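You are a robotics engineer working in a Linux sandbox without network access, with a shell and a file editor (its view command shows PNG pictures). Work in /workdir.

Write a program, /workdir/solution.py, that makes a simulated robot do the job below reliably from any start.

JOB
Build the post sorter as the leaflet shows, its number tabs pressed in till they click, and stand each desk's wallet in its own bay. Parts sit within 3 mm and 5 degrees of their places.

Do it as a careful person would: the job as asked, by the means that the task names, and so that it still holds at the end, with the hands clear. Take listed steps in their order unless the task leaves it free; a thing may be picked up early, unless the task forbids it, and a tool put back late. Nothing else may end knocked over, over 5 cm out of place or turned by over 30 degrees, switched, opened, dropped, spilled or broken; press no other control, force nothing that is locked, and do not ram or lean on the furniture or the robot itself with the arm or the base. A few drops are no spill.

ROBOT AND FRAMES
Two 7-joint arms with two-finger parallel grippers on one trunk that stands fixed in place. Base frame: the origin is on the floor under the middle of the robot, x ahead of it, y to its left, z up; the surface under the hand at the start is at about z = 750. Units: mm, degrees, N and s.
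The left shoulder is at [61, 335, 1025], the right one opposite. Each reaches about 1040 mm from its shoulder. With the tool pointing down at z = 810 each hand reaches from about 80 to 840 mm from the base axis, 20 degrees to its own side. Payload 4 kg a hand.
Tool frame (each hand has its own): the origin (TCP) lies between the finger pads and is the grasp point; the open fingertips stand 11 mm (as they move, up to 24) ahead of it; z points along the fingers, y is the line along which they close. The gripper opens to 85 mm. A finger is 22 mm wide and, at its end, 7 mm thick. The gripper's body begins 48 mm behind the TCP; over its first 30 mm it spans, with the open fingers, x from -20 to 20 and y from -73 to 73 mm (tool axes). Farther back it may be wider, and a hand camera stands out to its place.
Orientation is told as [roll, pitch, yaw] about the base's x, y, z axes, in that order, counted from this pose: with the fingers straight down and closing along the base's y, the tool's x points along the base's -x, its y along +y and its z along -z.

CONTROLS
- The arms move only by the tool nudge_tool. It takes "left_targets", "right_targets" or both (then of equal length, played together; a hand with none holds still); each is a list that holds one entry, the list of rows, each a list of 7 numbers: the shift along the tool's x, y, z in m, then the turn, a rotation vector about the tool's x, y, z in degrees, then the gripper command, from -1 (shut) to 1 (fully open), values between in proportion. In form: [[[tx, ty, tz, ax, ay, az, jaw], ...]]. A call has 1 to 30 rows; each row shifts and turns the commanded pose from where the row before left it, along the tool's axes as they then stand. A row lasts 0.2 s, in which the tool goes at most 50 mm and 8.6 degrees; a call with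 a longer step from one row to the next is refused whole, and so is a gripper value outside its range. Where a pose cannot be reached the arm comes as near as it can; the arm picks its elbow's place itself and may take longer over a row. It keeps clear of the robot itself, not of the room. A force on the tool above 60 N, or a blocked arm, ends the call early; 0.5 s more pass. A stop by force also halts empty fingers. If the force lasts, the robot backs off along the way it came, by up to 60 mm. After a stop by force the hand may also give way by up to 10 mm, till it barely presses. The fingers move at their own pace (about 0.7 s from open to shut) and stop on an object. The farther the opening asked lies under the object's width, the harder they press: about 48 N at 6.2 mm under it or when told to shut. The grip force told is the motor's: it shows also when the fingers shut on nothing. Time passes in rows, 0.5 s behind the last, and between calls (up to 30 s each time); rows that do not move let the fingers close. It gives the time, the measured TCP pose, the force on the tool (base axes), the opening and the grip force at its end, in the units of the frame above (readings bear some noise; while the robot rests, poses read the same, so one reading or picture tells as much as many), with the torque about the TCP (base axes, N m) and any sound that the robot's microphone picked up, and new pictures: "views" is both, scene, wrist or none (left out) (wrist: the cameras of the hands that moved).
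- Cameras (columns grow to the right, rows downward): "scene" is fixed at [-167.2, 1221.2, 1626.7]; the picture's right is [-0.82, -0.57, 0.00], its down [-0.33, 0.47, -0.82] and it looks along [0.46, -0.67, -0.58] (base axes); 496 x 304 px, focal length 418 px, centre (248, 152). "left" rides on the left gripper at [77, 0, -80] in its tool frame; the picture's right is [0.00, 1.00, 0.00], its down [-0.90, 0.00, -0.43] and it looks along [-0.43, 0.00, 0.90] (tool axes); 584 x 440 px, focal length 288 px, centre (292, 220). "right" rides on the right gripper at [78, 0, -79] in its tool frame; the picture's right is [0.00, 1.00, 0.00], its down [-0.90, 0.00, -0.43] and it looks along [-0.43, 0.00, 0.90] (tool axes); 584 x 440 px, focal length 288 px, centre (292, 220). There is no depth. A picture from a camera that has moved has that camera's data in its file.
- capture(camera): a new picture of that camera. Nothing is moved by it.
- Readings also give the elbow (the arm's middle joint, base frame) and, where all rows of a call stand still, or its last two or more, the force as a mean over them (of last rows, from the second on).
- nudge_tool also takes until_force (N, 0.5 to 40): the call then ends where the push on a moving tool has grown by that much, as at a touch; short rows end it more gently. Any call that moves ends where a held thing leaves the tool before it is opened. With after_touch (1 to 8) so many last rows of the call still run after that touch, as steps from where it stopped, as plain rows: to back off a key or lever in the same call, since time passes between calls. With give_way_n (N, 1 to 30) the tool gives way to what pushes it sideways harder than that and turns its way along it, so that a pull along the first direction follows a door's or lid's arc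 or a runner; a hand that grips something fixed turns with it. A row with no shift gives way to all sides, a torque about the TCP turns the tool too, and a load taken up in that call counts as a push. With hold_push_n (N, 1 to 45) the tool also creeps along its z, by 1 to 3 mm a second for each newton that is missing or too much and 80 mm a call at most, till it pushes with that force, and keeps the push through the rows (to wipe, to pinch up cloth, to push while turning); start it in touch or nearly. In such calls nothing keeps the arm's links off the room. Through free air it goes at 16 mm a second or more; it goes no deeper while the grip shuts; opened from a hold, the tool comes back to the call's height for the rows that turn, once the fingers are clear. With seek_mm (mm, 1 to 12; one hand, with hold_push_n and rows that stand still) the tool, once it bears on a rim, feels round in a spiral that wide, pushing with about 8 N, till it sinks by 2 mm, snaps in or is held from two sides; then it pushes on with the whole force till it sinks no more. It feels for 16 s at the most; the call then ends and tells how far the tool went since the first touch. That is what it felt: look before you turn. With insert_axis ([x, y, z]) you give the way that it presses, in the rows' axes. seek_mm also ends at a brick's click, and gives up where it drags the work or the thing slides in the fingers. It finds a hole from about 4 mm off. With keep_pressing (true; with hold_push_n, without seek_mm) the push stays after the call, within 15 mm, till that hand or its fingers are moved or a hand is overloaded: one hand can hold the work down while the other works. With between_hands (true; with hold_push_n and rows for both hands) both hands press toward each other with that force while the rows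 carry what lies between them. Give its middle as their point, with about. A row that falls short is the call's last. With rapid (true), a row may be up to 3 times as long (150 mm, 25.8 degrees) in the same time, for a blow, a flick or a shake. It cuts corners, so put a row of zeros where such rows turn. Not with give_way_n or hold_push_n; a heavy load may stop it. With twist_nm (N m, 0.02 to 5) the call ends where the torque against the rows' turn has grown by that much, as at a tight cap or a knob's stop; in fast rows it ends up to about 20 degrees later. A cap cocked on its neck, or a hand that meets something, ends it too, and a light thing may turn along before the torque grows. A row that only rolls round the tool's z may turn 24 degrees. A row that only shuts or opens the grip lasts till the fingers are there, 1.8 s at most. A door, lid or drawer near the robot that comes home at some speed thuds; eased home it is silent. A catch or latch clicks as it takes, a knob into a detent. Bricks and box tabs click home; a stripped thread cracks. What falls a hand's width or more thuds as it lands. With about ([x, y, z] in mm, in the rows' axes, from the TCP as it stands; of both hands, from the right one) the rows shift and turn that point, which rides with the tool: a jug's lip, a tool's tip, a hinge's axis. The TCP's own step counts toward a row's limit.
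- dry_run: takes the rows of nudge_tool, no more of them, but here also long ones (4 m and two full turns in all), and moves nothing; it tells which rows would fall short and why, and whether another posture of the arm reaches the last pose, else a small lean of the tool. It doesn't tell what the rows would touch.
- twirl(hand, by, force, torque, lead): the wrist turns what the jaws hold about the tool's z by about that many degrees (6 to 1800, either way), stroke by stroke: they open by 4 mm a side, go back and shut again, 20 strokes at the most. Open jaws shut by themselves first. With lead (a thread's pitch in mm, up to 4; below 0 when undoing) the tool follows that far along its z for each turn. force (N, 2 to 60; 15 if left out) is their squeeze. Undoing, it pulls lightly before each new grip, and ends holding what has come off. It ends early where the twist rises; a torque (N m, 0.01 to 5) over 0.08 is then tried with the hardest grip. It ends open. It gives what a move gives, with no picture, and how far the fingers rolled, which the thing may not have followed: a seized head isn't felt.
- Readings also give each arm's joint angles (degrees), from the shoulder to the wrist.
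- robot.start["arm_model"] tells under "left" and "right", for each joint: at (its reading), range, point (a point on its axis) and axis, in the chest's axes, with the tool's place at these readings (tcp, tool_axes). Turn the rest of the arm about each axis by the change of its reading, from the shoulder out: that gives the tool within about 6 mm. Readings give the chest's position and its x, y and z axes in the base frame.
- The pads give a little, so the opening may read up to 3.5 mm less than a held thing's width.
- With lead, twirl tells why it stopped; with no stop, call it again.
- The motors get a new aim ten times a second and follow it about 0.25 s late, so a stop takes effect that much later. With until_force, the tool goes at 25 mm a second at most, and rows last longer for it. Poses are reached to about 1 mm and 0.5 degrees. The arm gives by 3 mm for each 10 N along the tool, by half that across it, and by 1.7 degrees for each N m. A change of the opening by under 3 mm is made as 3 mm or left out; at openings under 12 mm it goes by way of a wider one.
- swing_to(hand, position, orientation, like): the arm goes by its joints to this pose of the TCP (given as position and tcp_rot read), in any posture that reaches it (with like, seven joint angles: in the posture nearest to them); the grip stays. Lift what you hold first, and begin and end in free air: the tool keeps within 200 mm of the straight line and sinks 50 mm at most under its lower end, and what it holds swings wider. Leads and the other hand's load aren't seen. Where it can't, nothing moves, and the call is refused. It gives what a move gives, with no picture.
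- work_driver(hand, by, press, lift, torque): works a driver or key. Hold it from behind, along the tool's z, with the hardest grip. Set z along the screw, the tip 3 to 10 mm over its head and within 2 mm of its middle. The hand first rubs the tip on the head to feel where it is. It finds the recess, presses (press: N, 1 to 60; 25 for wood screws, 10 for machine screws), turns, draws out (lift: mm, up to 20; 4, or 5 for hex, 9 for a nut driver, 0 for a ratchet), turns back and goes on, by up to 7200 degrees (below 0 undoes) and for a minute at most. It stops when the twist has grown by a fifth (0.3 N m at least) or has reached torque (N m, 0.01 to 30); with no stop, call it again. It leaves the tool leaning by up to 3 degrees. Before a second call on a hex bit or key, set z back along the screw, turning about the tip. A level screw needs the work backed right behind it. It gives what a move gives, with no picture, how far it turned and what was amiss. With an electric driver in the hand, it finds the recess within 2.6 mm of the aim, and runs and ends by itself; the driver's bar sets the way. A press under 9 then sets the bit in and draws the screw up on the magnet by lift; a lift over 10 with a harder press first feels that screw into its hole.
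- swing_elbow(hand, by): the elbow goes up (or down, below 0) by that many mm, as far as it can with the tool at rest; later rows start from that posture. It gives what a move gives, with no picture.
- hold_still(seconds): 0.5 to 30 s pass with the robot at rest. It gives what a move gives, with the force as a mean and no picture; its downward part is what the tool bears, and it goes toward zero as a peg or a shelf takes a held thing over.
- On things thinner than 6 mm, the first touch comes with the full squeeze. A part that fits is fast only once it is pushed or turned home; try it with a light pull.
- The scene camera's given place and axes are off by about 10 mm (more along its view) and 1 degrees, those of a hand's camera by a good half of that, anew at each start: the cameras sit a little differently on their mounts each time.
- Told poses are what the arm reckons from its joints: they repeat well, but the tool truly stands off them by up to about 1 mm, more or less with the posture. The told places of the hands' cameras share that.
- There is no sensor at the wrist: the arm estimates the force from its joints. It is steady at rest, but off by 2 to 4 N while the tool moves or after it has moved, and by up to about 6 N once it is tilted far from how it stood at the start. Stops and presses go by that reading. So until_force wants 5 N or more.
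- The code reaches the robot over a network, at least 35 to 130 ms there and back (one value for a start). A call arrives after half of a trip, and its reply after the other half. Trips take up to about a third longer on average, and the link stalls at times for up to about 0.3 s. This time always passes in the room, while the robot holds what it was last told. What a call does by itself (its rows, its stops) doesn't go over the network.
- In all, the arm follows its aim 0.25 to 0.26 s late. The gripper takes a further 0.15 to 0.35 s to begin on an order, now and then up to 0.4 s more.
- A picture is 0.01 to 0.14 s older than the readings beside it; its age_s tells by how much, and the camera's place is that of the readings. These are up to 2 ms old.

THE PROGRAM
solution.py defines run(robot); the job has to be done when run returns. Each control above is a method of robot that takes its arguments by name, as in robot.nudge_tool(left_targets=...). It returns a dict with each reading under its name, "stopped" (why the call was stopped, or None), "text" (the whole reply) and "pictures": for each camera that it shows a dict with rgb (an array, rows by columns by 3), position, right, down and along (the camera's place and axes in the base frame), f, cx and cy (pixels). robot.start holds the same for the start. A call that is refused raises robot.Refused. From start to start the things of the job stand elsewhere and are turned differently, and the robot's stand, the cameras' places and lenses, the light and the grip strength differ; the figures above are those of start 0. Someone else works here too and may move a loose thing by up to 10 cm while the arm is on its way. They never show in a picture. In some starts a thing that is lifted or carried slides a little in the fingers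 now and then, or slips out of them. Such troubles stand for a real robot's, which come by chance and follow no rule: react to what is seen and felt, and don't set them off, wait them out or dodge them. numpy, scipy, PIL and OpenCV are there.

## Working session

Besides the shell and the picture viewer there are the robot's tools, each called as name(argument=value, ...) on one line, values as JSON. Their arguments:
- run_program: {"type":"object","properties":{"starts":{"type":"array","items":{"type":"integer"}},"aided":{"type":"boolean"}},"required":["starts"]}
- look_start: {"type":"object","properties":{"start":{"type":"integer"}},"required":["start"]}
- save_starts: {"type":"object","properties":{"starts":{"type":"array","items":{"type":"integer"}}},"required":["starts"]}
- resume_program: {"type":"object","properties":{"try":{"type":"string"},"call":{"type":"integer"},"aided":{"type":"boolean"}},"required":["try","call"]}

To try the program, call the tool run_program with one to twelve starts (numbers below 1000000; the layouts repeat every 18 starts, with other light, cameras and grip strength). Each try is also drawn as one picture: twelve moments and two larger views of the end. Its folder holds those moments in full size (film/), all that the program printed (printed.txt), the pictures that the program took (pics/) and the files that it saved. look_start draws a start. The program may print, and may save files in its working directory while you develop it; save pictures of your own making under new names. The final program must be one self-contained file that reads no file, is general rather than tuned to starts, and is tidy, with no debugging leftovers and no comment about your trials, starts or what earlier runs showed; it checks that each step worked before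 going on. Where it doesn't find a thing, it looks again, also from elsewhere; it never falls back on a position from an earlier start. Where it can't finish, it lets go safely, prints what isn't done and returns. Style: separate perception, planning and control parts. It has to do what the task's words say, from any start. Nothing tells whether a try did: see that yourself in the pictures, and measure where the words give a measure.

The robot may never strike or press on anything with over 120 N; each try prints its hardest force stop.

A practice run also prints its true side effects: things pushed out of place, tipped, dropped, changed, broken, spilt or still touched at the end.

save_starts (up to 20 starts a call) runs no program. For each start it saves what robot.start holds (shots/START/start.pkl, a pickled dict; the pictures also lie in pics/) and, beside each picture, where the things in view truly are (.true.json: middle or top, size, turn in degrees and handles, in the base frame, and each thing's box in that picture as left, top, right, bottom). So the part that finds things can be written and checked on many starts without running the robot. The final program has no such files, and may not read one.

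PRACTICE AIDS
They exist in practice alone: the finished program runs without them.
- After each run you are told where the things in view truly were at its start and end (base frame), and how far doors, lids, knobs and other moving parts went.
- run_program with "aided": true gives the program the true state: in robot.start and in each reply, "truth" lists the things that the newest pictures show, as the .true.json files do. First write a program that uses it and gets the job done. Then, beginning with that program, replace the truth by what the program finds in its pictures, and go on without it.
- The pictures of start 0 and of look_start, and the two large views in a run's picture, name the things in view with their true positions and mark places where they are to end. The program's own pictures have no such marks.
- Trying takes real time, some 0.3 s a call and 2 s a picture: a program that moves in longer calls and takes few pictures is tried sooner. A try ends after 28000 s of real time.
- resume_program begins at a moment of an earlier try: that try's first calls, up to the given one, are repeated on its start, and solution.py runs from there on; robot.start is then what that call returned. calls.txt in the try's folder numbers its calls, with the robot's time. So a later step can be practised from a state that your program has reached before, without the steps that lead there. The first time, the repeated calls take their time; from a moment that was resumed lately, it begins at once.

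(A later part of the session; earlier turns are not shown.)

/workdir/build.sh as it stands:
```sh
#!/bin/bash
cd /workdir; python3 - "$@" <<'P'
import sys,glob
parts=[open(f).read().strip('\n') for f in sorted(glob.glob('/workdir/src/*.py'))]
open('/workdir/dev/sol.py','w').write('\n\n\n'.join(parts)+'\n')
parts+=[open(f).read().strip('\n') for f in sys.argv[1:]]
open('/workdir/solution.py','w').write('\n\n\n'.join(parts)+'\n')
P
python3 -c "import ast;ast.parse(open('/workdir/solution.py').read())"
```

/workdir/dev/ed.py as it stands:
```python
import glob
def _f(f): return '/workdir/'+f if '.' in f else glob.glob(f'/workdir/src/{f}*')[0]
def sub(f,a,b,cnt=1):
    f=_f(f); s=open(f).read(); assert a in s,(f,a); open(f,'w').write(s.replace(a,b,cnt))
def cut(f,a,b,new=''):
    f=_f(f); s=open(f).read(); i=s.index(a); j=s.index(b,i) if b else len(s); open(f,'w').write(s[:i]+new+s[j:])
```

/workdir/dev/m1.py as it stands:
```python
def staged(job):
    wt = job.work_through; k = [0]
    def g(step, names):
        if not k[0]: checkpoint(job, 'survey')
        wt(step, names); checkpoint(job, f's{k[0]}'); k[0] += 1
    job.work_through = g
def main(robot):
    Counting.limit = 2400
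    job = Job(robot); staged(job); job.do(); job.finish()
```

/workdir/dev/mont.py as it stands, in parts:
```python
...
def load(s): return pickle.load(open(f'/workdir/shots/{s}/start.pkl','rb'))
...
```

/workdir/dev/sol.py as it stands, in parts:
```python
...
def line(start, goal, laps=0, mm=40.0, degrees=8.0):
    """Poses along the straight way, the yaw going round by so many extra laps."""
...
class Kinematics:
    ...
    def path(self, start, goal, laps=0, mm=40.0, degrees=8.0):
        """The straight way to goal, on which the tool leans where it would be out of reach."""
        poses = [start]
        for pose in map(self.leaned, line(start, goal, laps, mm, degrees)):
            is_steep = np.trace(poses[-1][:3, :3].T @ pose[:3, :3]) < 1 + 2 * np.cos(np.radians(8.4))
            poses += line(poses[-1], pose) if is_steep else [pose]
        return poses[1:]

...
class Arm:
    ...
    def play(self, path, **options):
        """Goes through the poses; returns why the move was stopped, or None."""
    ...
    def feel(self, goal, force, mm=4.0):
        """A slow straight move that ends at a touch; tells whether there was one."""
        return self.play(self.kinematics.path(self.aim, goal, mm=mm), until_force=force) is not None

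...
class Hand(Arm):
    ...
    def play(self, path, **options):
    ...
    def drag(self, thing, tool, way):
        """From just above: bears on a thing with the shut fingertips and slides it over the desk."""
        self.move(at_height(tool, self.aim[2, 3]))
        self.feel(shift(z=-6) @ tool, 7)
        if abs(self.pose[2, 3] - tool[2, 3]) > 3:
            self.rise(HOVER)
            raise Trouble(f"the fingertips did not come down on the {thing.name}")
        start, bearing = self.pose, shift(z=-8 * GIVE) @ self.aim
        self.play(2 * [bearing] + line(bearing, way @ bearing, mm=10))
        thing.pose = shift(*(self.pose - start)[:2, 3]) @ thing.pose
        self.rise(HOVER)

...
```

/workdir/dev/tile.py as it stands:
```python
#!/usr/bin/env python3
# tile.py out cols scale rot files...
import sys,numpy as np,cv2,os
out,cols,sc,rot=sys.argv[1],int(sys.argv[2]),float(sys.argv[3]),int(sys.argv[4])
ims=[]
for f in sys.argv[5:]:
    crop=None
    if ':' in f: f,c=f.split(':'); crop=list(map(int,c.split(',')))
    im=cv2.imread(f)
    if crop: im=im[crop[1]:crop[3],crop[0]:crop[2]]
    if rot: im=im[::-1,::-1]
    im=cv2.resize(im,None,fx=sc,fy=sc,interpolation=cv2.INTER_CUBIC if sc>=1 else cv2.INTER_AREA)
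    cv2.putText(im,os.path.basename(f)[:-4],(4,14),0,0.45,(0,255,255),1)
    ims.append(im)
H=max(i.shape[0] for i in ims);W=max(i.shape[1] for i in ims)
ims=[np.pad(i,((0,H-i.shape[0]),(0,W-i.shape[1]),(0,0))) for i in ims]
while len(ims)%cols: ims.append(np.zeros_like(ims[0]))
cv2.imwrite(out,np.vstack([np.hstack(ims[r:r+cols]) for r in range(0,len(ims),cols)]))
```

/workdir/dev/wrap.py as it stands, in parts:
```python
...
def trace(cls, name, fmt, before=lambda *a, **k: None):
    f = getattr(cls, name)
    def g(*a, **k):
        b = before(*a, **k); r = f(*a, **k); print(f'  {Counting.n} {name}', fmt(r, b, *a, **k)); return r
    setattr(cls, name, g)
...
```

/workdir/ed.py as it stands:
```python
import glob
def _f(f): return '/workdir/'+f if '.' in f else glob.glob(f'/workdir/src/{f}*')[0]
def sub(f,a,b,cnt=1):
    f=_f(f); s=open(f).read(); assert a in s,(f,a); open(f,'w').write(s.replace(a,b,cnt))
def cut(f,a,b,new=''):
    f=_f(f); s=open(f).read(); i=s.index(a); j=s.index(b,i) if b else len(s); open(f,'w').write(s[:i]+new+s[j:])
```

View /workdir/runs/030_start72/film.png

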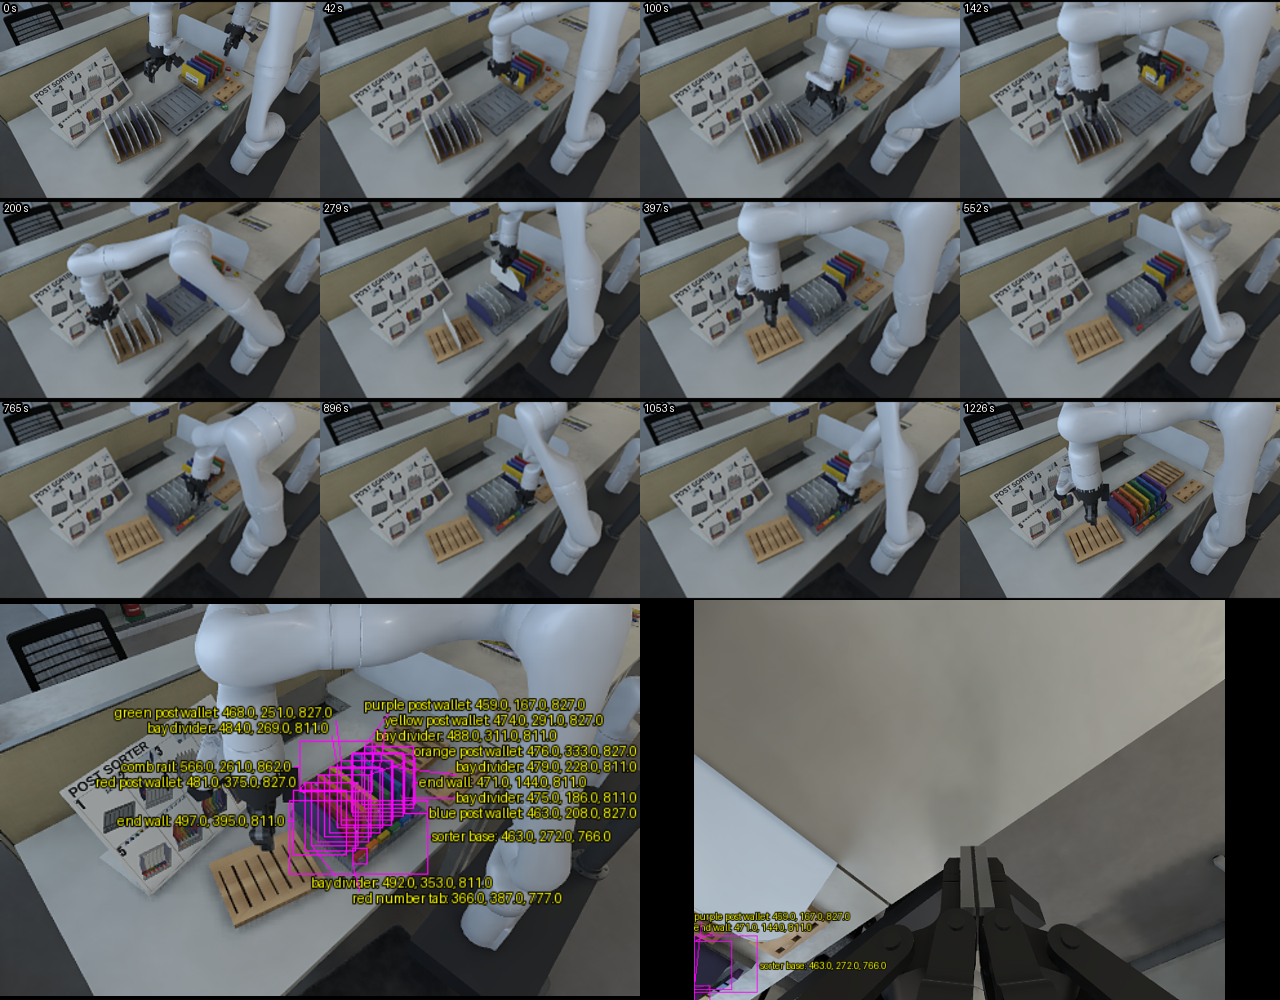

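```bash
cd /workdir && cp solution.py solution_030_plain.py.bak && ./build.sh dev/wrap.py dev/m1.py
```

```text
(no output)
```

run_program(starts=[72,70])

```text
start 72: the program ran to its end; ended at 1192 s after 671 calls; force stops 0; side effects: none; picture: runs/031_start72/film.png
truly, at the start (base frame, mm): sorter base middle [463.0, 272.0, 766.0], turned -96.0 degrees; bay divider middle [543.0, 659.0, 809.0], turned -109.0 degrees; end wall middle [532.0, 628.0, 809.0], turned -109.0 degrees; bay divider middle [521.0, 597.0, 809.0], turned -109.0 degrees; bay divider middle [510.0, 566.0, 809.0], turned -109.0 degrees; end wall middle [500.0, 534.0, 809.0], turned -109.0 degrees; bay divider middle [489.0, 503.0, 809.0], turned -109.0 degrees; bay divider middle [478.0, 472.0, 809.0], turned -109.0 degrees; comb rail middle [305.0, 543.0, 763.0], turned -91.0 degrees; red post wallet middle [518.0, -39.0, 811.0], turned -93.0 degrees; orange post wallet middle [514.0, -115.0, 811.0], turned -93.0 degrees; yellow post wallet middle [525.0, 75.0, 811.0], turned -93.0 degrees; green post wallet middle [516.0, -77.0, 811.0], turned -93.0 degrees; blue post wallet middle [522.0, 37.0, 811.0], turned -93.0 degrees; purple post wallet middle [520.0, -1.0, 811.0], turned -93.0 degrees; red number tab middle [435.0, -204.0, 757.0], turned -156.0 degrees
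truly, at the end (base frame, mm): sorter base middle [463.0, 272.0, 766.0], turned -96.0 degrees; bay divider middle [493.0, 353.0, 811.0], turned -96.0 degrees; end wall middle [471.0, 144.0, 811.0], turned -96.0 degrees; bay divider middle [488.0, 311.0, 811.0], turned -96.0 degrees; bay divider middle [479.0, 228.0, 811.0], turned -96.0 degrees; end wall middle [497.0, 395.0, 811.0], turned -96.0 degrees; bay divider middle [484.0, 270.0, 811.0], turned -96.0 degrees; bay divider middle [475.0, 186.0, 811.0], turned -96.0 degrees; comb rail middle [566.0, 261.0, 862.0], turned -96.0 degrees; red post wallet middle [481.0, 375.0, 827.0], turned -96.0 degrees; orange post wallet middle [477.0, 333.0, 827.0], turned -96.0 degrees; yellow post wallet middle [473.0, 292.0, 827.0], turned -96.0 degrees; green post wallet middle [468.0, 250.0, 827.0], turned -96.0 degrees; blue post wallet middle [464.0, 208.0, 827.0], turned -96.0 degrees; purple post wallet middle [459.0, 166.0, 827.0], turned -96.0 degrees; red number tab middle [367.0, 387.0, 777.0], turned 84.0 degrees
red tab: the fingers met something on their way to the red tab
orange tab: the orange tab is not where it was
The sorter is built and filled.
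real 1666 calls 671 {'nudge_tool': 1456, 'swing_to': 50, 'capture': 55}

start 70: the program ran to its end; ended at 1133 s after 676 calls; force stops 0; side effects: none; picture: runs/031_start70/film.png
truly, at the start (base frame, mm): sorter base middle [578.0, 289.0, 766.0], turned -175.0 degrees; bay divider middle [616.0, 683.0, 809.0], turned -87.0 degrees; end wall middle [618.0, 650.0, 809.0], turned -87.0 degrees; bay divider middle [619.0, 617.0, 809.0], turned -87.0 degrees; bay divider middle [621.0, 584.0, 809.0], turned -87.0 degrees; end wall middle [623.0, 551.0, 809.0], turned -87.0 degrees; bay divider middle [624.0, 518.0, 809.0], turned -87.0 degrees; bay divider middle [626.0, 485.0, 809.0], turned -87.0 degrees; comb rail middle [486.0, 635.0, 763.0], turned -85.0 degrees; red post wallet middle [693.0, -59.0, 811.0], turned -94.0 degrees; orange post wallet middle [688.0, -135.0, 811.0], turned -94.0 degrees; yellow post wallet middle [701.0, 54.0, 811.0], turned -94.0 degrees; green post wallet middle [690.0, -97.0, 811.0], turned -94.0 degrees; blue post wallet middle [698.0, 16.0, 811.0], turned -94.0 degrees; purple post wallet middle [696.0, -21.0, 811.0], turned -94.0 degrees; red number tab middle [348.0, 187.0, 757.0], turned 132.0 degrees
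truly, at the end (base frame, mm): sorter base middle [578.0, 288.0, 766.0], turned -175.0 degrees; bay divider middle [663.0, 276.0, 811.0], turned -175.0 degrees; bay divider middle [622.0, 271.0, 811.0], turned -175.0 degrees; bay divider middle [580.0, 268.0, 811.0], turned -175.0 degrees; end wall middle [454.0, 255.0, 811.0], turned -175.0 degrees; bay divider middle [538.0, 263.0, 811.0], turned -175.0 degrees; bay divider middle [496.0, 260.0, 811.0], turned -175.0 degrees; comb rail middle [587.0, 186.0, 862.0], turned 6.0 degrees; red post wallet middle [683.0, 289.0, 827.0], turned -174.0 degrees; orange post wallet middle [641.0, 287.0, 827.0], turned -175.0 degrees; yellow post wallet middle [600.0, 285.0, 827.0], turned -175.0 degrees; green post wallet middle [558.0, 278.0, 827.0], turned -175.0 degrees; blue post wallet middle [515.0, 274.0, 827.0], turned -175.0 degrees; purple post wallet middle [475.0, 272.0, 827.0], turned -174.0 degrees; orange number tab middle [630.0, 401.0, 777.0], turned 5.0 degrees; yellow number tab middle [588.0, 397.0, 777.0], turned 5.0 degrees
green tab: the green tab is not where it was
The sorter is built and filled.
real 1577 calls 676 {'swing_to': 30, 'nudge_tool': 1406, 'capture': 55}
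```

```bash
cd /workdir && python3 - <<'P'
import glob
caps=[l.split() for l in open('runs/030_start72/calls.txt') if 'capture' in l]
pics=[f.split('/')[-1][:-4] for f in sorted(glob.glob('runs/030_start72/pics/*.png')) if not f.split('/')[-1].startswith('000')]
print(len(caps),len(pics)); print([(c[0],p,int(p[:3])-int(c[0])) for c,p in zip(caps,pics)][40:75])
P
sed -n 232,250p runs/030_start72/calls.txt; cd dev; python3 - <<'P' | head -30
from r import *
out=[]
for d in sorted(glob.glob('/workdir/runs/0[23][1689]_*')):
    if d[-11:-8] in('021',): continue
    try: C=pickle.load(open(d+'/log.pkl','rb'))[1]
    except Exception: continue
    for n,name,k,r in C:
        if name!='nudge_tool': continue
        h='left' if 'left_targets' in k else 'right'; F=np.linalg.norm(r[h+'_wrist_force'])
        if F>33 and k.get('hold_push_n',0)<40 or F>50: out.append((round(F),d[-11:],n,h,{a:b for a,b in k.items() if 'targets' not in a},len(k[h+'_targets'][0]),(r['stopped'] or '')[:50]))
for o in sorted(out,key=lambda o:-o[0]): print(o)
P
```

```text
107 107
[('189', '218_left', 29), ('193', '223_left', 30), ('197', '227_left', 30), ('202', '233_left', 31), ('209', '241_left', 32), ('215', '247_left', 32), ('221', '254_left', 33), ('232', '266_right', 34), ('236', '270_right', 34), ('241', '275_right', 34), ('245', '280_right', 35), ('252', '288_left', 36), ('266', '303_left', 37), ('280', '318_left', 38), ('287', '325_left', 38), ('306', '345_left', 39), ('312', '351_left', 39), ('325', '365_left', 40), ('328', '368_left', 40), ('331', '371_left', 40), ('335', '376_left', 41), ('339', '380_left', 41), ('343', '384_left', 41), ('357', '399_left', 42), ('365', '407_left', 42), ('380', '423_left', 43), ('387', '431_left', 44), ('400', '444_left', 44), ('414', '459_left', 45), ('421',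 '466_left', 45), ('428', '473_left', 45), ('437', '483_right', 46), ('453', '500_left', 47), ('461', '508_left', 47), ('473', '520_left', 47)]
232 402.5 s capture
233 407.1 s nudge_tool
234 407.9 s nudge_tool
235 408.6 s nudge_tool
236 408.7 s capture
237 409.6 s nudge_tool
238 413.3 s nudge_tool
239 414.3 s nudge_tool
240 415.0 s nudge_tool
241 415.1 s capture
242 416.6 s nudge_tool
243 421.1 s nudge_tool
244 421.8 s nudge_tool
245 421.9 s capture
246 433.6 s nudge_tool
247 435.4 s nudge_tool
248 441.3 s swing_to
249 446.8 s nudge_tool
250 447.8 s nudge_tool
(47, '028_start57', 222, 'left', {}, 1, '')
(47, '028_start57', 223, 'left', {}, 1, '')
(47, '028_start57', 224, 'left', {}, 1, '')
```

```bash
cd /workdir && sed -n 219,231p runs/030_start72/calls.txt; python3 dev/tile.py v/a.png 2 1 0 runs/030_start72/pics/254_left.png runs/030_start72/pics/266_right.png; cat > solution.py <<'P'
def run(robot):
    print(robot.start["text"][:900])
P
```

```text
219 376.9 s nudge_tool
220 377.6 s nudge_tool
221 377.7 s capture
222 381.3 s nudge_tool
223 382.7 s nudge_tool
224 383.8 s nudge_tool
225 384.8 s nudge_tool
226 386.4 s nudge_tool
227 388.2 s nudge_tool
228 397.2 s swing_to
229 400.8 s nudge_tool
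230 401.7 s nudge_tool
231 402.5 s nudge_tool
```

View /workdir/v/a.png

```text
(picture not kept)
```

```bash
cd /workdir; head -c 300 solution.py; md5sum solution_030_plain.py.bak; diff -r src src_030 && echo same; python3 - <<'P'
L=[l.split() for l in open('/workdir/runs/030_start72/calls.txt') if l[0].isdigit()]
T={int(l[0]):(float(l[1]),l[3]) for l in L}
for a,b in ((287,306),(365,380),(421,428),(461,473),(498,520),(583,595)):
    print(' '.join(f"{n}:{T[n][0]-T[n-1][0]:.1f}{'c' if T[n][1]=='capture' else ''}" for n in range(a,b+1)))
P
cd dev; python3 - <<'P' | head -40
from r import *
R=[]
for d in sorted(glob.glob('/workdir/runs/02[89]_*')+glob.glob('/workdir/runs/031_*')):
    C=pickle.load(open(d+'/log.pkl','rb'))[1]
    for p,(n,name,k,r) in zip(C,C[1:]):
        if k.get('hold_push_n',0)>=25:
            R.append((k['hold_push_n'],np.linalg.norm(r['left_wrist_force']),r['time']-p[3]['time'],'snap' in str(r.get('heard','')),(r['stopped'] or '')[:60]))
for f in (25,45):
    S=[x for x in R if x[0]==f]
    print(f,len(S),'snaps',sum(x[3] for x in S),'F',np.percentile([x[1] for x in S],[0,50,100]).round(1),'dt',np.percentile([x[2] for x in S],[0,50,100]).round(1),{x[4] for x in S})
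P
```

```text
def run(robot):
    print(robot.start["text"][:900])
b42bd0d76ce4fd6586bc6677e048e945  solution_030_plain.py.bak
same
287:0.0c 288:0.8 289:2.7 290:1.2 291:0.9 292:1.2 293:0.8 294:1.5 295:2.2 296:0.7 297:0.7 298:0.8 299:1.5 300:2.2 301:0.7 302:0.8 303:0.7 304:0.8 305:0.7 306:0.1c
365:0.0c 366:0.8 367:2.4 368:8.2 369:1.2 370:0.9 371:1.2 372:0.7 373:1.5 374:2.2 375:0.7 376:0.8 377:0.7 378:0.8 379:0.7 380:0.1c
421:0.0c 422:2.5 423:2.8 424:1.1 425:1.0 426:0.7 427:0.7 428:0.1c
461:0.1c 462:2.7 463:1.3 464:1.0 465:1.1 466:0.8 467:1.5 468:2.1 469:0.8 470:0.7 471:0.8 472:0.7 473:0.1c
498:0.7 499:0.1c 500:2.5 501:1.4 502:0.9 503:1.1 504:0.8 505:1.5 506:2.1 507:0.8 508:0.7 509:0.8 510:1.6 511:2.1 512:0.8 513:0.7 514:0.8 515:0.7 516:0.7 517:0.1c 518:7.4 519:1.2 520:1.7
583:2.6 584:0.9 585:0.8 586:0.0c 587:0.8 588:2.4 589:3.4 590:1.2 591:0.9 592:0.8 593:0.7 594:0.1c 595:1.4
25 134 snaps 60 F [22.3 25.7 28.2] dt [2.1 2.2 2.3] {''}
45 74 snaps 74 F [43.  45.9 49.6] dt [2.1 2.2 2.3] {''}
```

resume_program(try="030_start72", call=223)

```text
start 72: the program ran to its end; ended at 383 s after 0 calls; force stops 0; side effects: sorter tab0 is still touched; picture: runs/032_start72/film.png
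truly, at the start (base frame, mm): sorter base middle [463.0, 272.0, 766.0], turned -96.0 degrees; bay divider middle [543.0, 659.0, 809.0], turned -109.0 degrees; end wall middle [532.0, 628.0, 809.0], turned -109.0 degrees; bay divider middle [521.0, 597.0, 809.0], turned -109.0 degrees; bay divider middle [510.0, 566.0, 809.0], turned -109.0 degrees; end wall middle [500.0, 534.0, 809.0], turned -109.0 degrees; bay divider middle [489.0, 503.0, 809.0], turned -109.0 degrees; bay divider middle [478.0, 472.0, 809.0], turned -109.0 degrees; comb rail middle [305.0, 543.0, 763.0], turned -91.0 degrees; red post wallet middle [518.0, -39.0, 811.0], turned -93.0 degrees; orange post wallet middle [514.0, -115.0, 811.0], turned -93.0 degrees; yellow post wallet middle [525.0, 75.0, 811.0], turned -93.0 degrees; green post wallet middle [516.0, -77.0, 811.0], turned -93.0 degrees; blue post wallet middle [522.0, 37.0, 811.0], turned -93.0 degrees; purple post wallet middle [520.0, -1.0, 811.0], turned -93.0 degrees; red number tab middle [435.0, -204.0, 757.0], turned -156.0 degrees
truly, at the end (base frame, mm): sorter base middle [463.0, 272.0, 766.0], turned -96.0 degrees; bay divider middle [492.0, 353.0, 811.0], turned -96.0 degrees; end wall middle [471.0, 144.0, 811.0], turned -96.0 degrees; bay divider middle [488.0, 311.0, 811.0], turned -96.0 degrees; bay divider middle [475.0, 186.0, 811.0], turned -96.0 degrees; end wall middle [497.0, 395.0, 811.0], turned -96.0 degrees; bay divider middle [484.0, 270.0, 811.0], turned -96.0 degrees; bay divider middle [479.0, 228.0, 811.0], turned -96.0 degrees; comb rail middle [566.0, 261.0, 862.0], turned -96.0 degrees; red post wallet middle [518.0, -39.0, 811.0], turned -93.0 degrees; orange post wallet middle [514.0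, -115.0, 811.0], turned -93.0 degrees; yellow post wallet middle [525.0, 75.0, 811.0], turned -93.0 degrees; green post wallet middle [516.0, -77.0, 811.0], turned -93.0 degrees; blue post wallet middle [522.0, 37.0, 811.0], turned -93.0 degrees; purple post wallet middle [520.0, -1.0, 811.0], turned -93.0 degrees; green number tab middle [277.0, 105.0, 757.0], turned 59.0 degrees
time: 382.7
left_position: [432.3, -196.1, 777.9]
left_tcp_rot: [-0.1, -11.8, -65.8]
left_wrist_force: [-1.2, -0.7, 2.2]
left_mean force: [-1.24, 1.43, 3.11]
left_moment: [0.27, -0.19, 0.1]
left_width: 26.4
left_finger_force: 0.0
left_joint angles: [24.7, 75.0, -72.5, 73.9, 76.3, 67.7, 149.9]
left_elbow: [431.9, 169.9, 1139.9]
right_position: [380.4, -637.3, 1099.2]
right_tcp_rot: [-0.2, 0.1, 136.2]
right_wrist_force: [-0.1, 0.2, 1.0]
right_mean force: [-0.22, 0.25, 1.03]
right_moment: [-0.27, -0.06, 0.09]
right_width: 85.2
right_finger_force: 0.0
right_joint angles: [-44.2, 17.9, -0.2, 75.1, -0.2, 86.8, 0.3]
right_elbow: [149.0, -423.8, 1424.9]
left joints allow a turn about the tool's z of: [20.0, -360.0]
chest position: [0.1, 0.1, 1024.8]
chest axes: [[1.0, 0.0, 0.0], [0.0, 1.0, 0.0], [0.0, 0.0, 1.0]]
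```

```bash
cd /workdir && python3 - <<'P'
L=[l.split() for l in open('/workdir/runs/030_start72/calls.txt') if l[0].isdigit()]
T={int(l[0]):(float(l[1]),l[3]) for l in L}
s=''
for n in range(252,596):
    s+=f"\n{n}c" if T[n][1]=='capture' else f" {T[n][0]-T[n-1][0]:.1f}{'S' if T[n][1]=='swing_to' else ''}"
print(s)
P
sed -n '/red tab/,/red wallet/p' runs/031_start72/trace.txt | grep -E "grasp|drag|press|seek|lower" | cut -c1-110 | head -50
```

```text
252c 3.6 1.2 1.8 6.5 1.2 1.7 0.8 2.1 1.1 1.0 1.4 3.2 0.7
266c 0.8 3.6 1.8 1.2 6.5 2.6 0.7 2.2 1.1 1.0 1.4 4.4 0.7
280c 3.6 1.4 1.0 3.3 1.1 0.8
287c 0.8 2.7 1.2 0.9 1.2 0.8 1.5 2.2 0.7 0.7 0.8 1.5 2.2 0.7 0.8 0.7 0.8 0.7
306c 3.7 1.0 3.7 0.9 0.8
312c 3.7 1.8 0.9 3.6 0.7 0.8 2.1 1.3 1.0 1.1 6.4 0.7
325c 5.5 0.8
328c 2.3 0.8
331c 6.7 1.1 0.7
335c 6.6 1.5 0.8
339c 5.7 4.6 0.7
343c 4.0 1.7 1.0 6.6 2.5 0.8 0.7 2.1 1.2 0.9 1.2 4.4 0.7
357c 4.3 1.3 1.2 6.6 2.5 0.9 0.8
365c 0.8 2.4 8.2 1.2 0.9 1.2 0.7 1.5 2.2 0.7 0.8 0.7 0.8 0.7
380c 2.6 1.0 6.5 3.0 1.1 0.7
387c 3.6 1.9 1.7 2.2 1.1 0.8 2.1 1.3 0.9 1.9 4.1 0.8
400c 3.7 1.8 1.1 6.5 2.6 0.7 0.7 2.2 1.3 1.0 1.4 4.4 0.7
414c 3.6 1.4 1.0 3.3 1.0 0.7
421c 2.5 2.8 1.1 1.0 0.7 0.7
428c 2.0 1.4 1.7 5.2S 6.5 0.8 1.0 0.7
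437c 3.6 1.9 0.8 0.7 0.8 4.1 0.8 2.1 1.1 1.0 1.3 2.3 5.2S 4.7 0.8
453c 0.9 3.5 1.2 1.1 4.1 1.0 0.7
461c 2.7 1.3 1.0 1.1 0.8 1.5 2.1 0.8 0.7 0.8 0.7
473c 2.3 0.7 2.2 0.8 0.7
479c 4.7 1.7 1.0 6.5 1.0 0.7 2.1 1.1 1.0 1.2 4.4 0.7
492c 3.7 1.3 1.2 2.6 1.1 0.7
499c 2.5 1.4 0.9 1.1 0.8 1.5 2.1 0.8 0.7 0.8 1.6 2.1 0.8 0.7 0.8 0.7 0.7
517c 7.4 1.2 1.7 4.6S 4.6 1.7 0.8
525c 0.9 4.0 2.2 1.0 1.0 3.5 0.8
533c 3.6 0.7 0.8
537c 5.2 0.8
540c 1.0 6.6 1.2 0.7
545c 9.0 1.8 3.6S 5.6 1.9 0.8
552c 3.7 1.8 2.2 3.3 2.0 2.1 1.1 1.0 1.7 2.1 0.8
564c 3.7 1.7 1.0 6.5 1.8 0.7 0.8 2.1 1.1 1.0 1.2 4.3 0.8
578c 3.7 1.1 1.2 6.5 2.6 0.9 0.8
586c 0.8 2.4 3.4 1.2 0.9 0.8 0.7
594c 1.4
  241 grasp red tab left tilt 45 w 34.1/34.0 cost 8 off [0.3, 0.0, -0.2, -0.0, 0.1, 0.0] t=432
  247 lower above 0.3 err [0.4, 0.2, 0.2, 0.1, 0.2, 0.1] F [-0.7, -0.8, 2.6] 
  255 grasp red tab left tilt 0 w 13.9/14.0 cost 0 off [0.1, 0.0, -0.3, 0.0, 0.1, 0.0] t=465
  262 lower above 7.9 err [-0.2, -0.2, 7.9, -0.1, -0.1, -0.3] F [-1.8, 1.7, 2.2] 
  263 seek above 3.1 err [-0.8, -0.3, 3.1, -0.2, -1.9, -0.1] F [-2.2, 1.1, 3.8]  t=8.4
  271 press 25 above 2.4 
  277 press 45 above 1.3 snap
  288 grasp orange tab left tilt 12 w 34.1/34.0 cost 0 off [-0.1, 0.0, -0.0, 0.0, 0.0, 0.0] t=515
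  292 lower above -0.1 err [-0.1, -0.1, 0.2, -0.2, 0.3, -0.3] F [-1.1, 1.0, 3.2] 
  320 grasp orange tab left tilt 45 w 34.1/34.0 cost 0 off [-0.7, -0.0, 0.1, 0.0, -0.1, 0.0] t=596
  325 lower above 0.4 err [-0.1, -0.4, 0.5, -0.1, 0.2, 0.0] F [-0.7, -0.3, 3.0] 
  333 grasp orange tab left tilt 0 w 13.9/14.0 cost 0 off [-0.1, 0.0, -0.1, 0.0, -0.1, 0.0] t=623
  340 lower above 3.2 err [0.4, -0.1, 3.2, 0.1, 0.1, -0.1] F [-0.3, 1.9, 1.4] 
  348 press 25 above 1.1 snap
  359 grasp yellow tab left tilt 12 w 31.3/31.0 cost 4 off [0.1, 0.0, 0.6, -0.0, 0.1, 0.0] t=659
  363 lower above 0.3 err [-0.1, 0.3, 0.5, 0.0, 0.1, 0.1] F [-1.5, 0.3, 3.0] 
  371 grasp yellow tab left tilt 45 w 34.1/34.0 cost 0 off [0.4, -0.0, -0.0, 0.0, 0.1, -0.0] t=680
  376 lower above -0.4 err [0.3, 0.1, -0.4, -0.0, -0.1, -0.1] F [-1.1, 1.5, 2.0] 
  384 grasp yellow tab left tilt 0 w 13.9/14.0 cost 0 off [0.9, 0.0, -0.1, 0.0, 0.0, 0.0] t=706
  391 lower above 2.7 err [-0.3, -0.1, 2.7, 0.1, 0.0, 0.1] F [-2.2, 0.0, 3.1] 
  399 press 25 above 1.3 snap
  413 grasp green tab right tilt 35 w 34.1/34.0 cost 0 off [0.6, -0.0, -0.8, 0.0, 0.0, 0.0] t=751
  420 lower above 0.1 err [0.4, -0.6, -0.1, 0.3, 0.1, -0.2] F [-1.2, -0.2, 2.1] 
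  432 grasp green tab left tilt 0 w 13.9/14.0 cost 0 off [-0.3, 0.0, 0.2, 0.0, -0.1, 0.0] t=785
  439 lower above 1.3 err [0.0, -0.2, 1.3, -0.1, 0.0, -0.0] F [-1.2, -0.2, -2.5] snap
  452 grasp blue tab left tilt 45 w 34.1/34.0 cost 8 off [-0.8, 0.0, 0.3, 0.0, 0.1, -0.0] t=812
  458 lower above -0.1 err [0.2, -0.8, -0.0, -0.2, -0.1, -0.0] F [-1.2, -1.5, 3.9] 
  466 grasp blue tab left tilt 0 w 13.9/14.0 cost 0 off [-0.1, 0.0, 0.2, 0.0, -0.1, 0.0] t=838
  472 lower above 2.6 err [0.1, 0.4, 2.6, 0.2, -0.0, -0.2] F [-2.8, 2.2, 3.4] 
  480 press 25 above 2.3 
  486 press 45 above 1.9 snap
  501 drag purple tab [-58.2, 14.5] right
  526 grasp purple tab left tilt 0 w 34.1/34.0 cost 0 off [-1.0, -0.0, -0.9, 0.0, -0.1, -0.0] t=945
  530 lower above 0.1 err [0.8, 0.1, -0.1, 0.1, -0.2, -0.1] F [-2.4, 0.9, 0.4] 
  538 grasp purple tab left tilt 45 w 34.1/34.0 cost 0 off [0.3, -0.0, -0.4, -0.0, -0.1, 0.0] t=966
  544 lower above -0.5 err [0.1, -0.5, -0.5, -0.0, 0.3, -0.1] F [-0.3, 1.1, 3.4] 
  552 grasp purple tab left tilt 0 w 13.9/14.0 cost 0 off [-0.2, 0.0, -0.3, 0.0, 0.0, 0.0] t=994
  559 lower above 7.7 err [-0.3, -0.1, 7.7, 0.1, -0.0, 0.1] F [-0.6, -0.4, -0.8] 
  560 seek above 2.7 err [-0.9, -0.1, 2.7, -0.0, -1.3, -0.4] F [-2.7, -0.1, 2.8]  t=7.0
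  568 press 25 above 1.3 snap
```

```bash
cd /workdir/dev; python3 - <<'P' | head -50
from r import *
import re,collections
K=collections.Counter()
for d in sorted(glob.glob('/workdir/runs/02[689]_*')+glob.glob('/workdir/runs/031_*')):
    C=pickle.load(open(d+'/log.pkl','rb'))[1]; D={c[0]:c for c in C}
    for n,name,k,r in C:
        if r.get('stopped'): K[(tuple(a for a in k if 'targets' not in a),re.sub(r'[-\d.]+','#',r['stopped'])[:70])]+=1
    for l in open(d+'/trace.txt'):
        if m:=re.match(r'\s+(\d+) drag (.*) (left|right)',l):
            n=int(m[1])-1; r=D[n][3]; print(d[-11:],m[2],'rows',len(D[n][2][m[3]+'_targets'][0]),'dt %.1f'%(r['time']-D[n-1][3]['time']),r[m[3]+'_wrist_force'])
for k,v in K.items(): print(v,k)
P
```

```text
026_start36 purple tab [-32.9, 14.6] rows 8 dt 2.2 [1.7, 0.2, 5.8]
026_start42 blue tab [119.8, 6.7] rows 16 dt 3.8 [-0.2, 2.3, 1.6]
026_start42 blue tab [95.9, 5.4] rows 14 dt 3.5 [0.2, 1.2, -0.8]
026_start42 blue tab [59.9, 3.4] rows 10 dt 2.7 [1.4, 1.7, 1.1]
026_start45 red tab [-226.9, -22.3] rows 27 dt 6.1 [0.9, 0.8, -1.7]
026_start45 red tab [-167.2, -16.4] rows 21 dt 4.8 [1.6, 0.5, -1.1]
026_start45 red tab [-107.5, -10.6] rows 15 dt 3.6 [1.4, 1.2, -1.6]
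028_start38 red tab [-83.6, -8.6] rows 13 dt 3.2 [0.3, 2.6, 0.5]
028_start39 orange tab [-107.6, -8.8] rows 15 dt 3.6 [0.5, -0.3, 0.2]
028_start49 green tab [-35.8, 3.4] rows 8 dt 2.1 [1.8, -0.1, 6.7]
028_start50 yellow tab [-83.8, 6.5] rows 13 dt 3.1 [2.2, 0.1, 4.3]
028_start51 purple tab [54.7, 24.7] rows 10 dt 2.6 [-0.3, -0.5, -0.4]
028_start51 purple tab [46.5, 11.8] rows 9 dt 2.4 [0.4, -0.6, 3.9]
028_start54 purple tab [-32.9, 14.6] rows 8 dt 2.2 [4.0, 0.2, 9.3]
028_start56 red tab [-83.5, -8.7] rows 13 dt 3.2 [0.0, -1.2, -0.1]
028_start57 orange tab [131.6, 10.7] rows 18 dt 4.2 [0.2, 0.7, -0.5]
028_start57 orange tab [71.8, 5.8] rows 12 dt 3.0 [-3.0, -0.2, 9.3]
029_start60 blue tab [119.8, 6.7] rows 16 dt 3.8 [-1.3, 1.2, -0.2]
029_start60 blue tab [95.9, 5.3] rows 14 dt 3.3 [-2.3, 0.8, -0.8]
029_start60 blue tab [59.9, 3.3] rows 10 dt 2.6 [-2.2, 0.3, 0.7]
029_start60 blue tab [24.0, 1.3] rows 5 dt 1.5 [-3.8, -0.2, 6.4]
029_start63 red tab [-155.2, -15.3] rows 20 dt 4.5 [-0.5, 0.1, -0.8]
029_start63 red tab [-107.5, -10.6] rows 15 dt 3.5 [1.9, 0.1, -0.3]
029_start67 green tab [-35.8, 3.4] rows 8 dt 2.3 [2.7, 0.5, 5.4]
029_start68 yellow tab [-83.7, 6.7] rows 13 dt 3.2 [0.8, 0.5, 0.1]
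029_start69 purple tab [54.7, 24.7] rows 11 dt 2.7 [-0.3, 1.7, 0.1]
031_start72 purple tab [-58.2, 14.5] rows 10 dt 2.5 [-0.9, 0.3, 3.5]
1127 (('until_force',), 'stopped in row # (left hand): the force on the tool changed by as much')
112 (('hold_push_n', 'seek_mm', 'insert_axis'), 'stopped in row # (left hand): it sank and bears again, or is held from')
18 ((), 'stopped in row # (left hand): the held thing left the tool; the comman')
49 (('until_force',), 'stopped in row # (right hand): the force on the tool changed by as muc')
1 ((), 'stopped in row # (left hand): the force on the tool passed its limit a')
```

resume_program(try="030_start72", call=528)

```text
start 72: the program ran to its end; ended at 931 s after 0 calls; force stops 1, the hardest at 60 N; side effects: sorter tab5 is still touched; picture: runs/033_start72/film.png
truly, at the start (base frame, mm): sorter base middle [463.0, 272.0, 766.0], turned -96.0 degrees; bay divider middle [543.0, 659.0, 809.0], turned -109.0 degrees; end wall middle [532.0, 628.0, 809.0], turned -109.0 degrees; bay divider middle [521.0, 597.0, 809.0], turned -109.0 degrees; bay divider middle [510.0, 566.0, 809.0], turned -109.0 degrees; end wall middle [500.0, 534.0, 809.0], turned -109.0 degrees; bay divider middle [489.0, 503.0, 809.0], turned -109.0 degrees; bay divider middle [478.0, 472.0, 809.0], turned -109.0 degrees; comb rail middle [305.0, 543.0, 763.0], turned -91.0 degrees; red post wallet middle [518.0, -39.0, 811.0], turned -93.0 degrees; orange post wallet middle [514.0, -115.0, 811.0], turned -93.0 degrees; yellow post wallet middle [525.0, 75.0, 811.0], turned -93.0 degrees; green post wallet middle [516.0, -77.0, 811.0], turned -93.0 degrees; blue post wallet middle [522.0, 37.0, 811.0], turned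 -93.0 degrees; purple post wallet middle [520.0, -1.0, 811.0], turned -93.0 degrees; red number tab middle [435.0, -204.0, 757.0], turned -156.0 degrees
truly, at the end (base frame, mm): sorter base middle [463.0, 272.0, 766.0], turned -96.0 degrees; bay divider middle [492.0, 353.0, 811.0], turned -96.0 degrees; end wall middle [471.0, 144.0, 811.0], turned -96.0 degrees; bay divider middle [488.0, 311.0, 811.0], turned -96.0 degrees; bay divider middle [475.0, 186.0, 811.0], turned -96.0 degrees; end wall middle [497.0, 395.0, 811.0], turned -96.0 degrees; bay divider middle [484.0, 269.0, 811.0], turned -96.0 degrees; bay divider middle [479.0, 228.0, 811.0], turned -96.0 degrees; comb rail middle [566.0, 261.0, 862.0], turned -96.0 degrees; red post wallet middle [518.0, -39.0, 811.0], turned -93.0 degrees; orange post wallet middle [514.0, -115.0, 811.0], turned -93.0 degrees; yellow post wallet middle [525.0, 75.0, 811.0], turned -93.0 degrees; green post wallet middle [516.0, -77.0, 811.0], turned -93.0 degrees; blue post wallet middle [522.0, 37.0, 811.0], turned -93.0 degrees; purple post wallet middle [520.0, -1.0, 811.0], turned -93.0 degrees; red number tab middle [366.0, 387.0, 777.0], turned 84.0 degrees
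time: 931.1
left_position: [380.3, 636.9, 1099.5]
left_tcp_rot: [0.0, -0.1, -135.8]
left_wrist_force: [-0.2, 0.6, -0.2]
left_moment: [-0.15, -0.23, -0.09]
left_width: 0.0
left_finger_force: 34.0
left_joint angles: [-43.8, 18.0, 0.3, 74.9, -0.1, 87.2, -0.1]
left_elbow: [149.8, 424.0, 1425.0]
right_position: [476.9, -181.5, 788.0]
right_tcp_rot: [0.1, 3.8, -90.0]
right_wrist_force: [-0.9, 0.6, 1.5]
right_moment: [-0.23, -0.19, 0.0]
right_width: 0.0
right_finger_force: 34.0
right_joint angles: [-0.6, 41.3, -26.1, 107.1, 23.4, 35.5, 51.4]
right_elbow: [336.0, -339.0, 1343.0]
right joints allow a turn about the tool's z of: [300.0, -160.0]
chest position: [0.1, 0.1, 1024.8]
chest axes: [[1.0, 0.0, 0.0], [0.0, 1.0, 0.0], [0.0, 0.0, 1.0]]
stops so far: 1, the hardest at 60 N
stopped in row 9 (right hand): the force on the tool passed its limit at 60 N (the readings are from after the stop); the
```

```bash
cd /workdir && ./build.sh; python3 dev/tile.py v/a.png 2 1 0 runs/030_start72/pics/574_right.png runs/033_start72/film.png:660,600,1260,1000 runs/030_start72/pics/582_right.png runs/033_start72/film/$(ls runs/033_start72/film | tail -1):40,0,624,400
```

```text
(no output)
```

View /workdir/v/a.png

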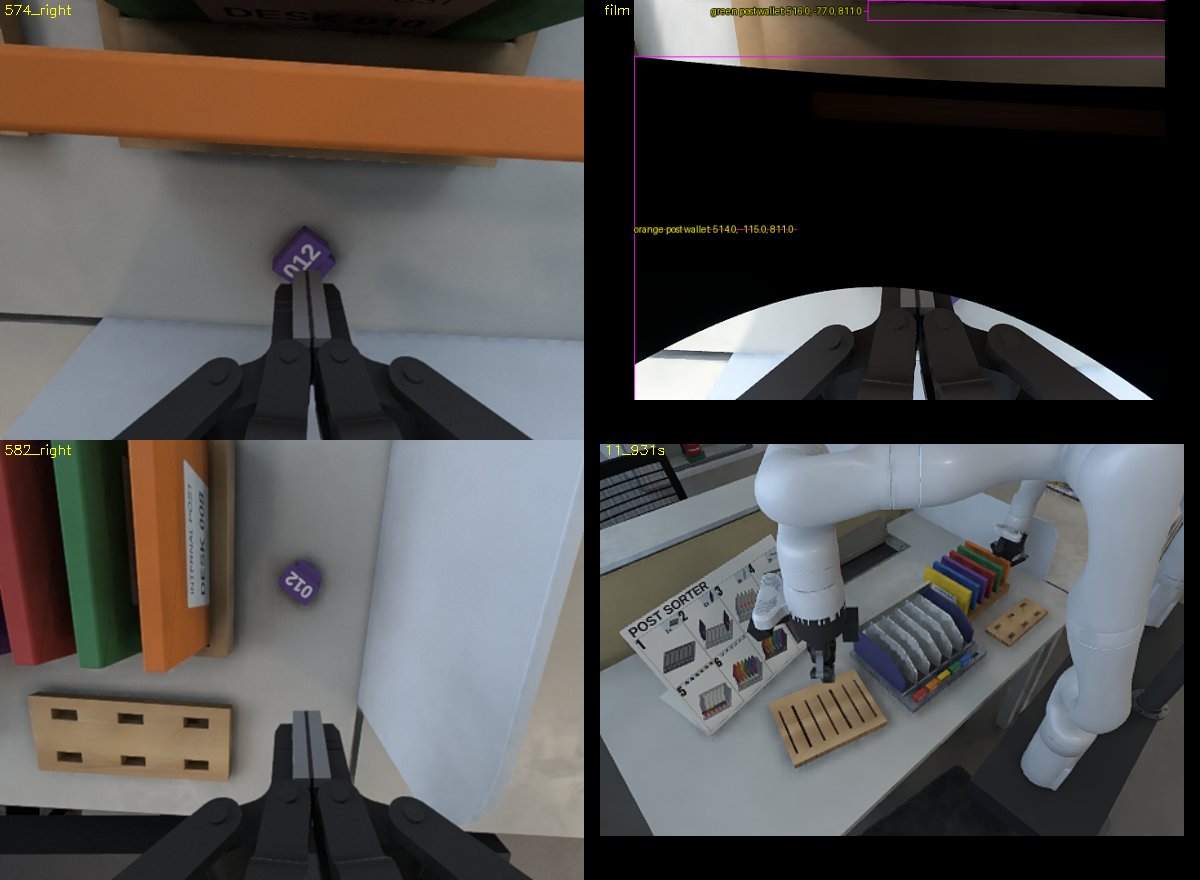

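```bash
cd /workdir && cat > /tmp/e12.py <<'P'
from ed import *
sub('40','''        self.play(2 * [bearing] + line(bearing, way @ bearing, mm=10))
''','''        self.play([bearing])
        self.feel(way @ bearing, 20, mm=10)  # it ends early where something jams
''')
P
PYTHONPATH=/workdir:$PYTHONPATH python3 /tmp/e12.py && ./build.sh && python3 -c "
import sys; sys.path.insert(0,'/workdir')
import solution; print('ok')"; diff solution.py solution_030_plain.py.bak; rm -rf src_034; cp -r src src_034; md5sum solution.py
```

```text
ok
1624,1625c1624
<         self.play([bearing])
<         self.feel(way @ bearing, 20, mm=10)  # it ends early where something jams
---
>         self.play(2 * [bearing] + line(bearing, way @ bearing, mm=10))
f58b05d4cf01df4f5a35c7669806ffa5  solution.py
```

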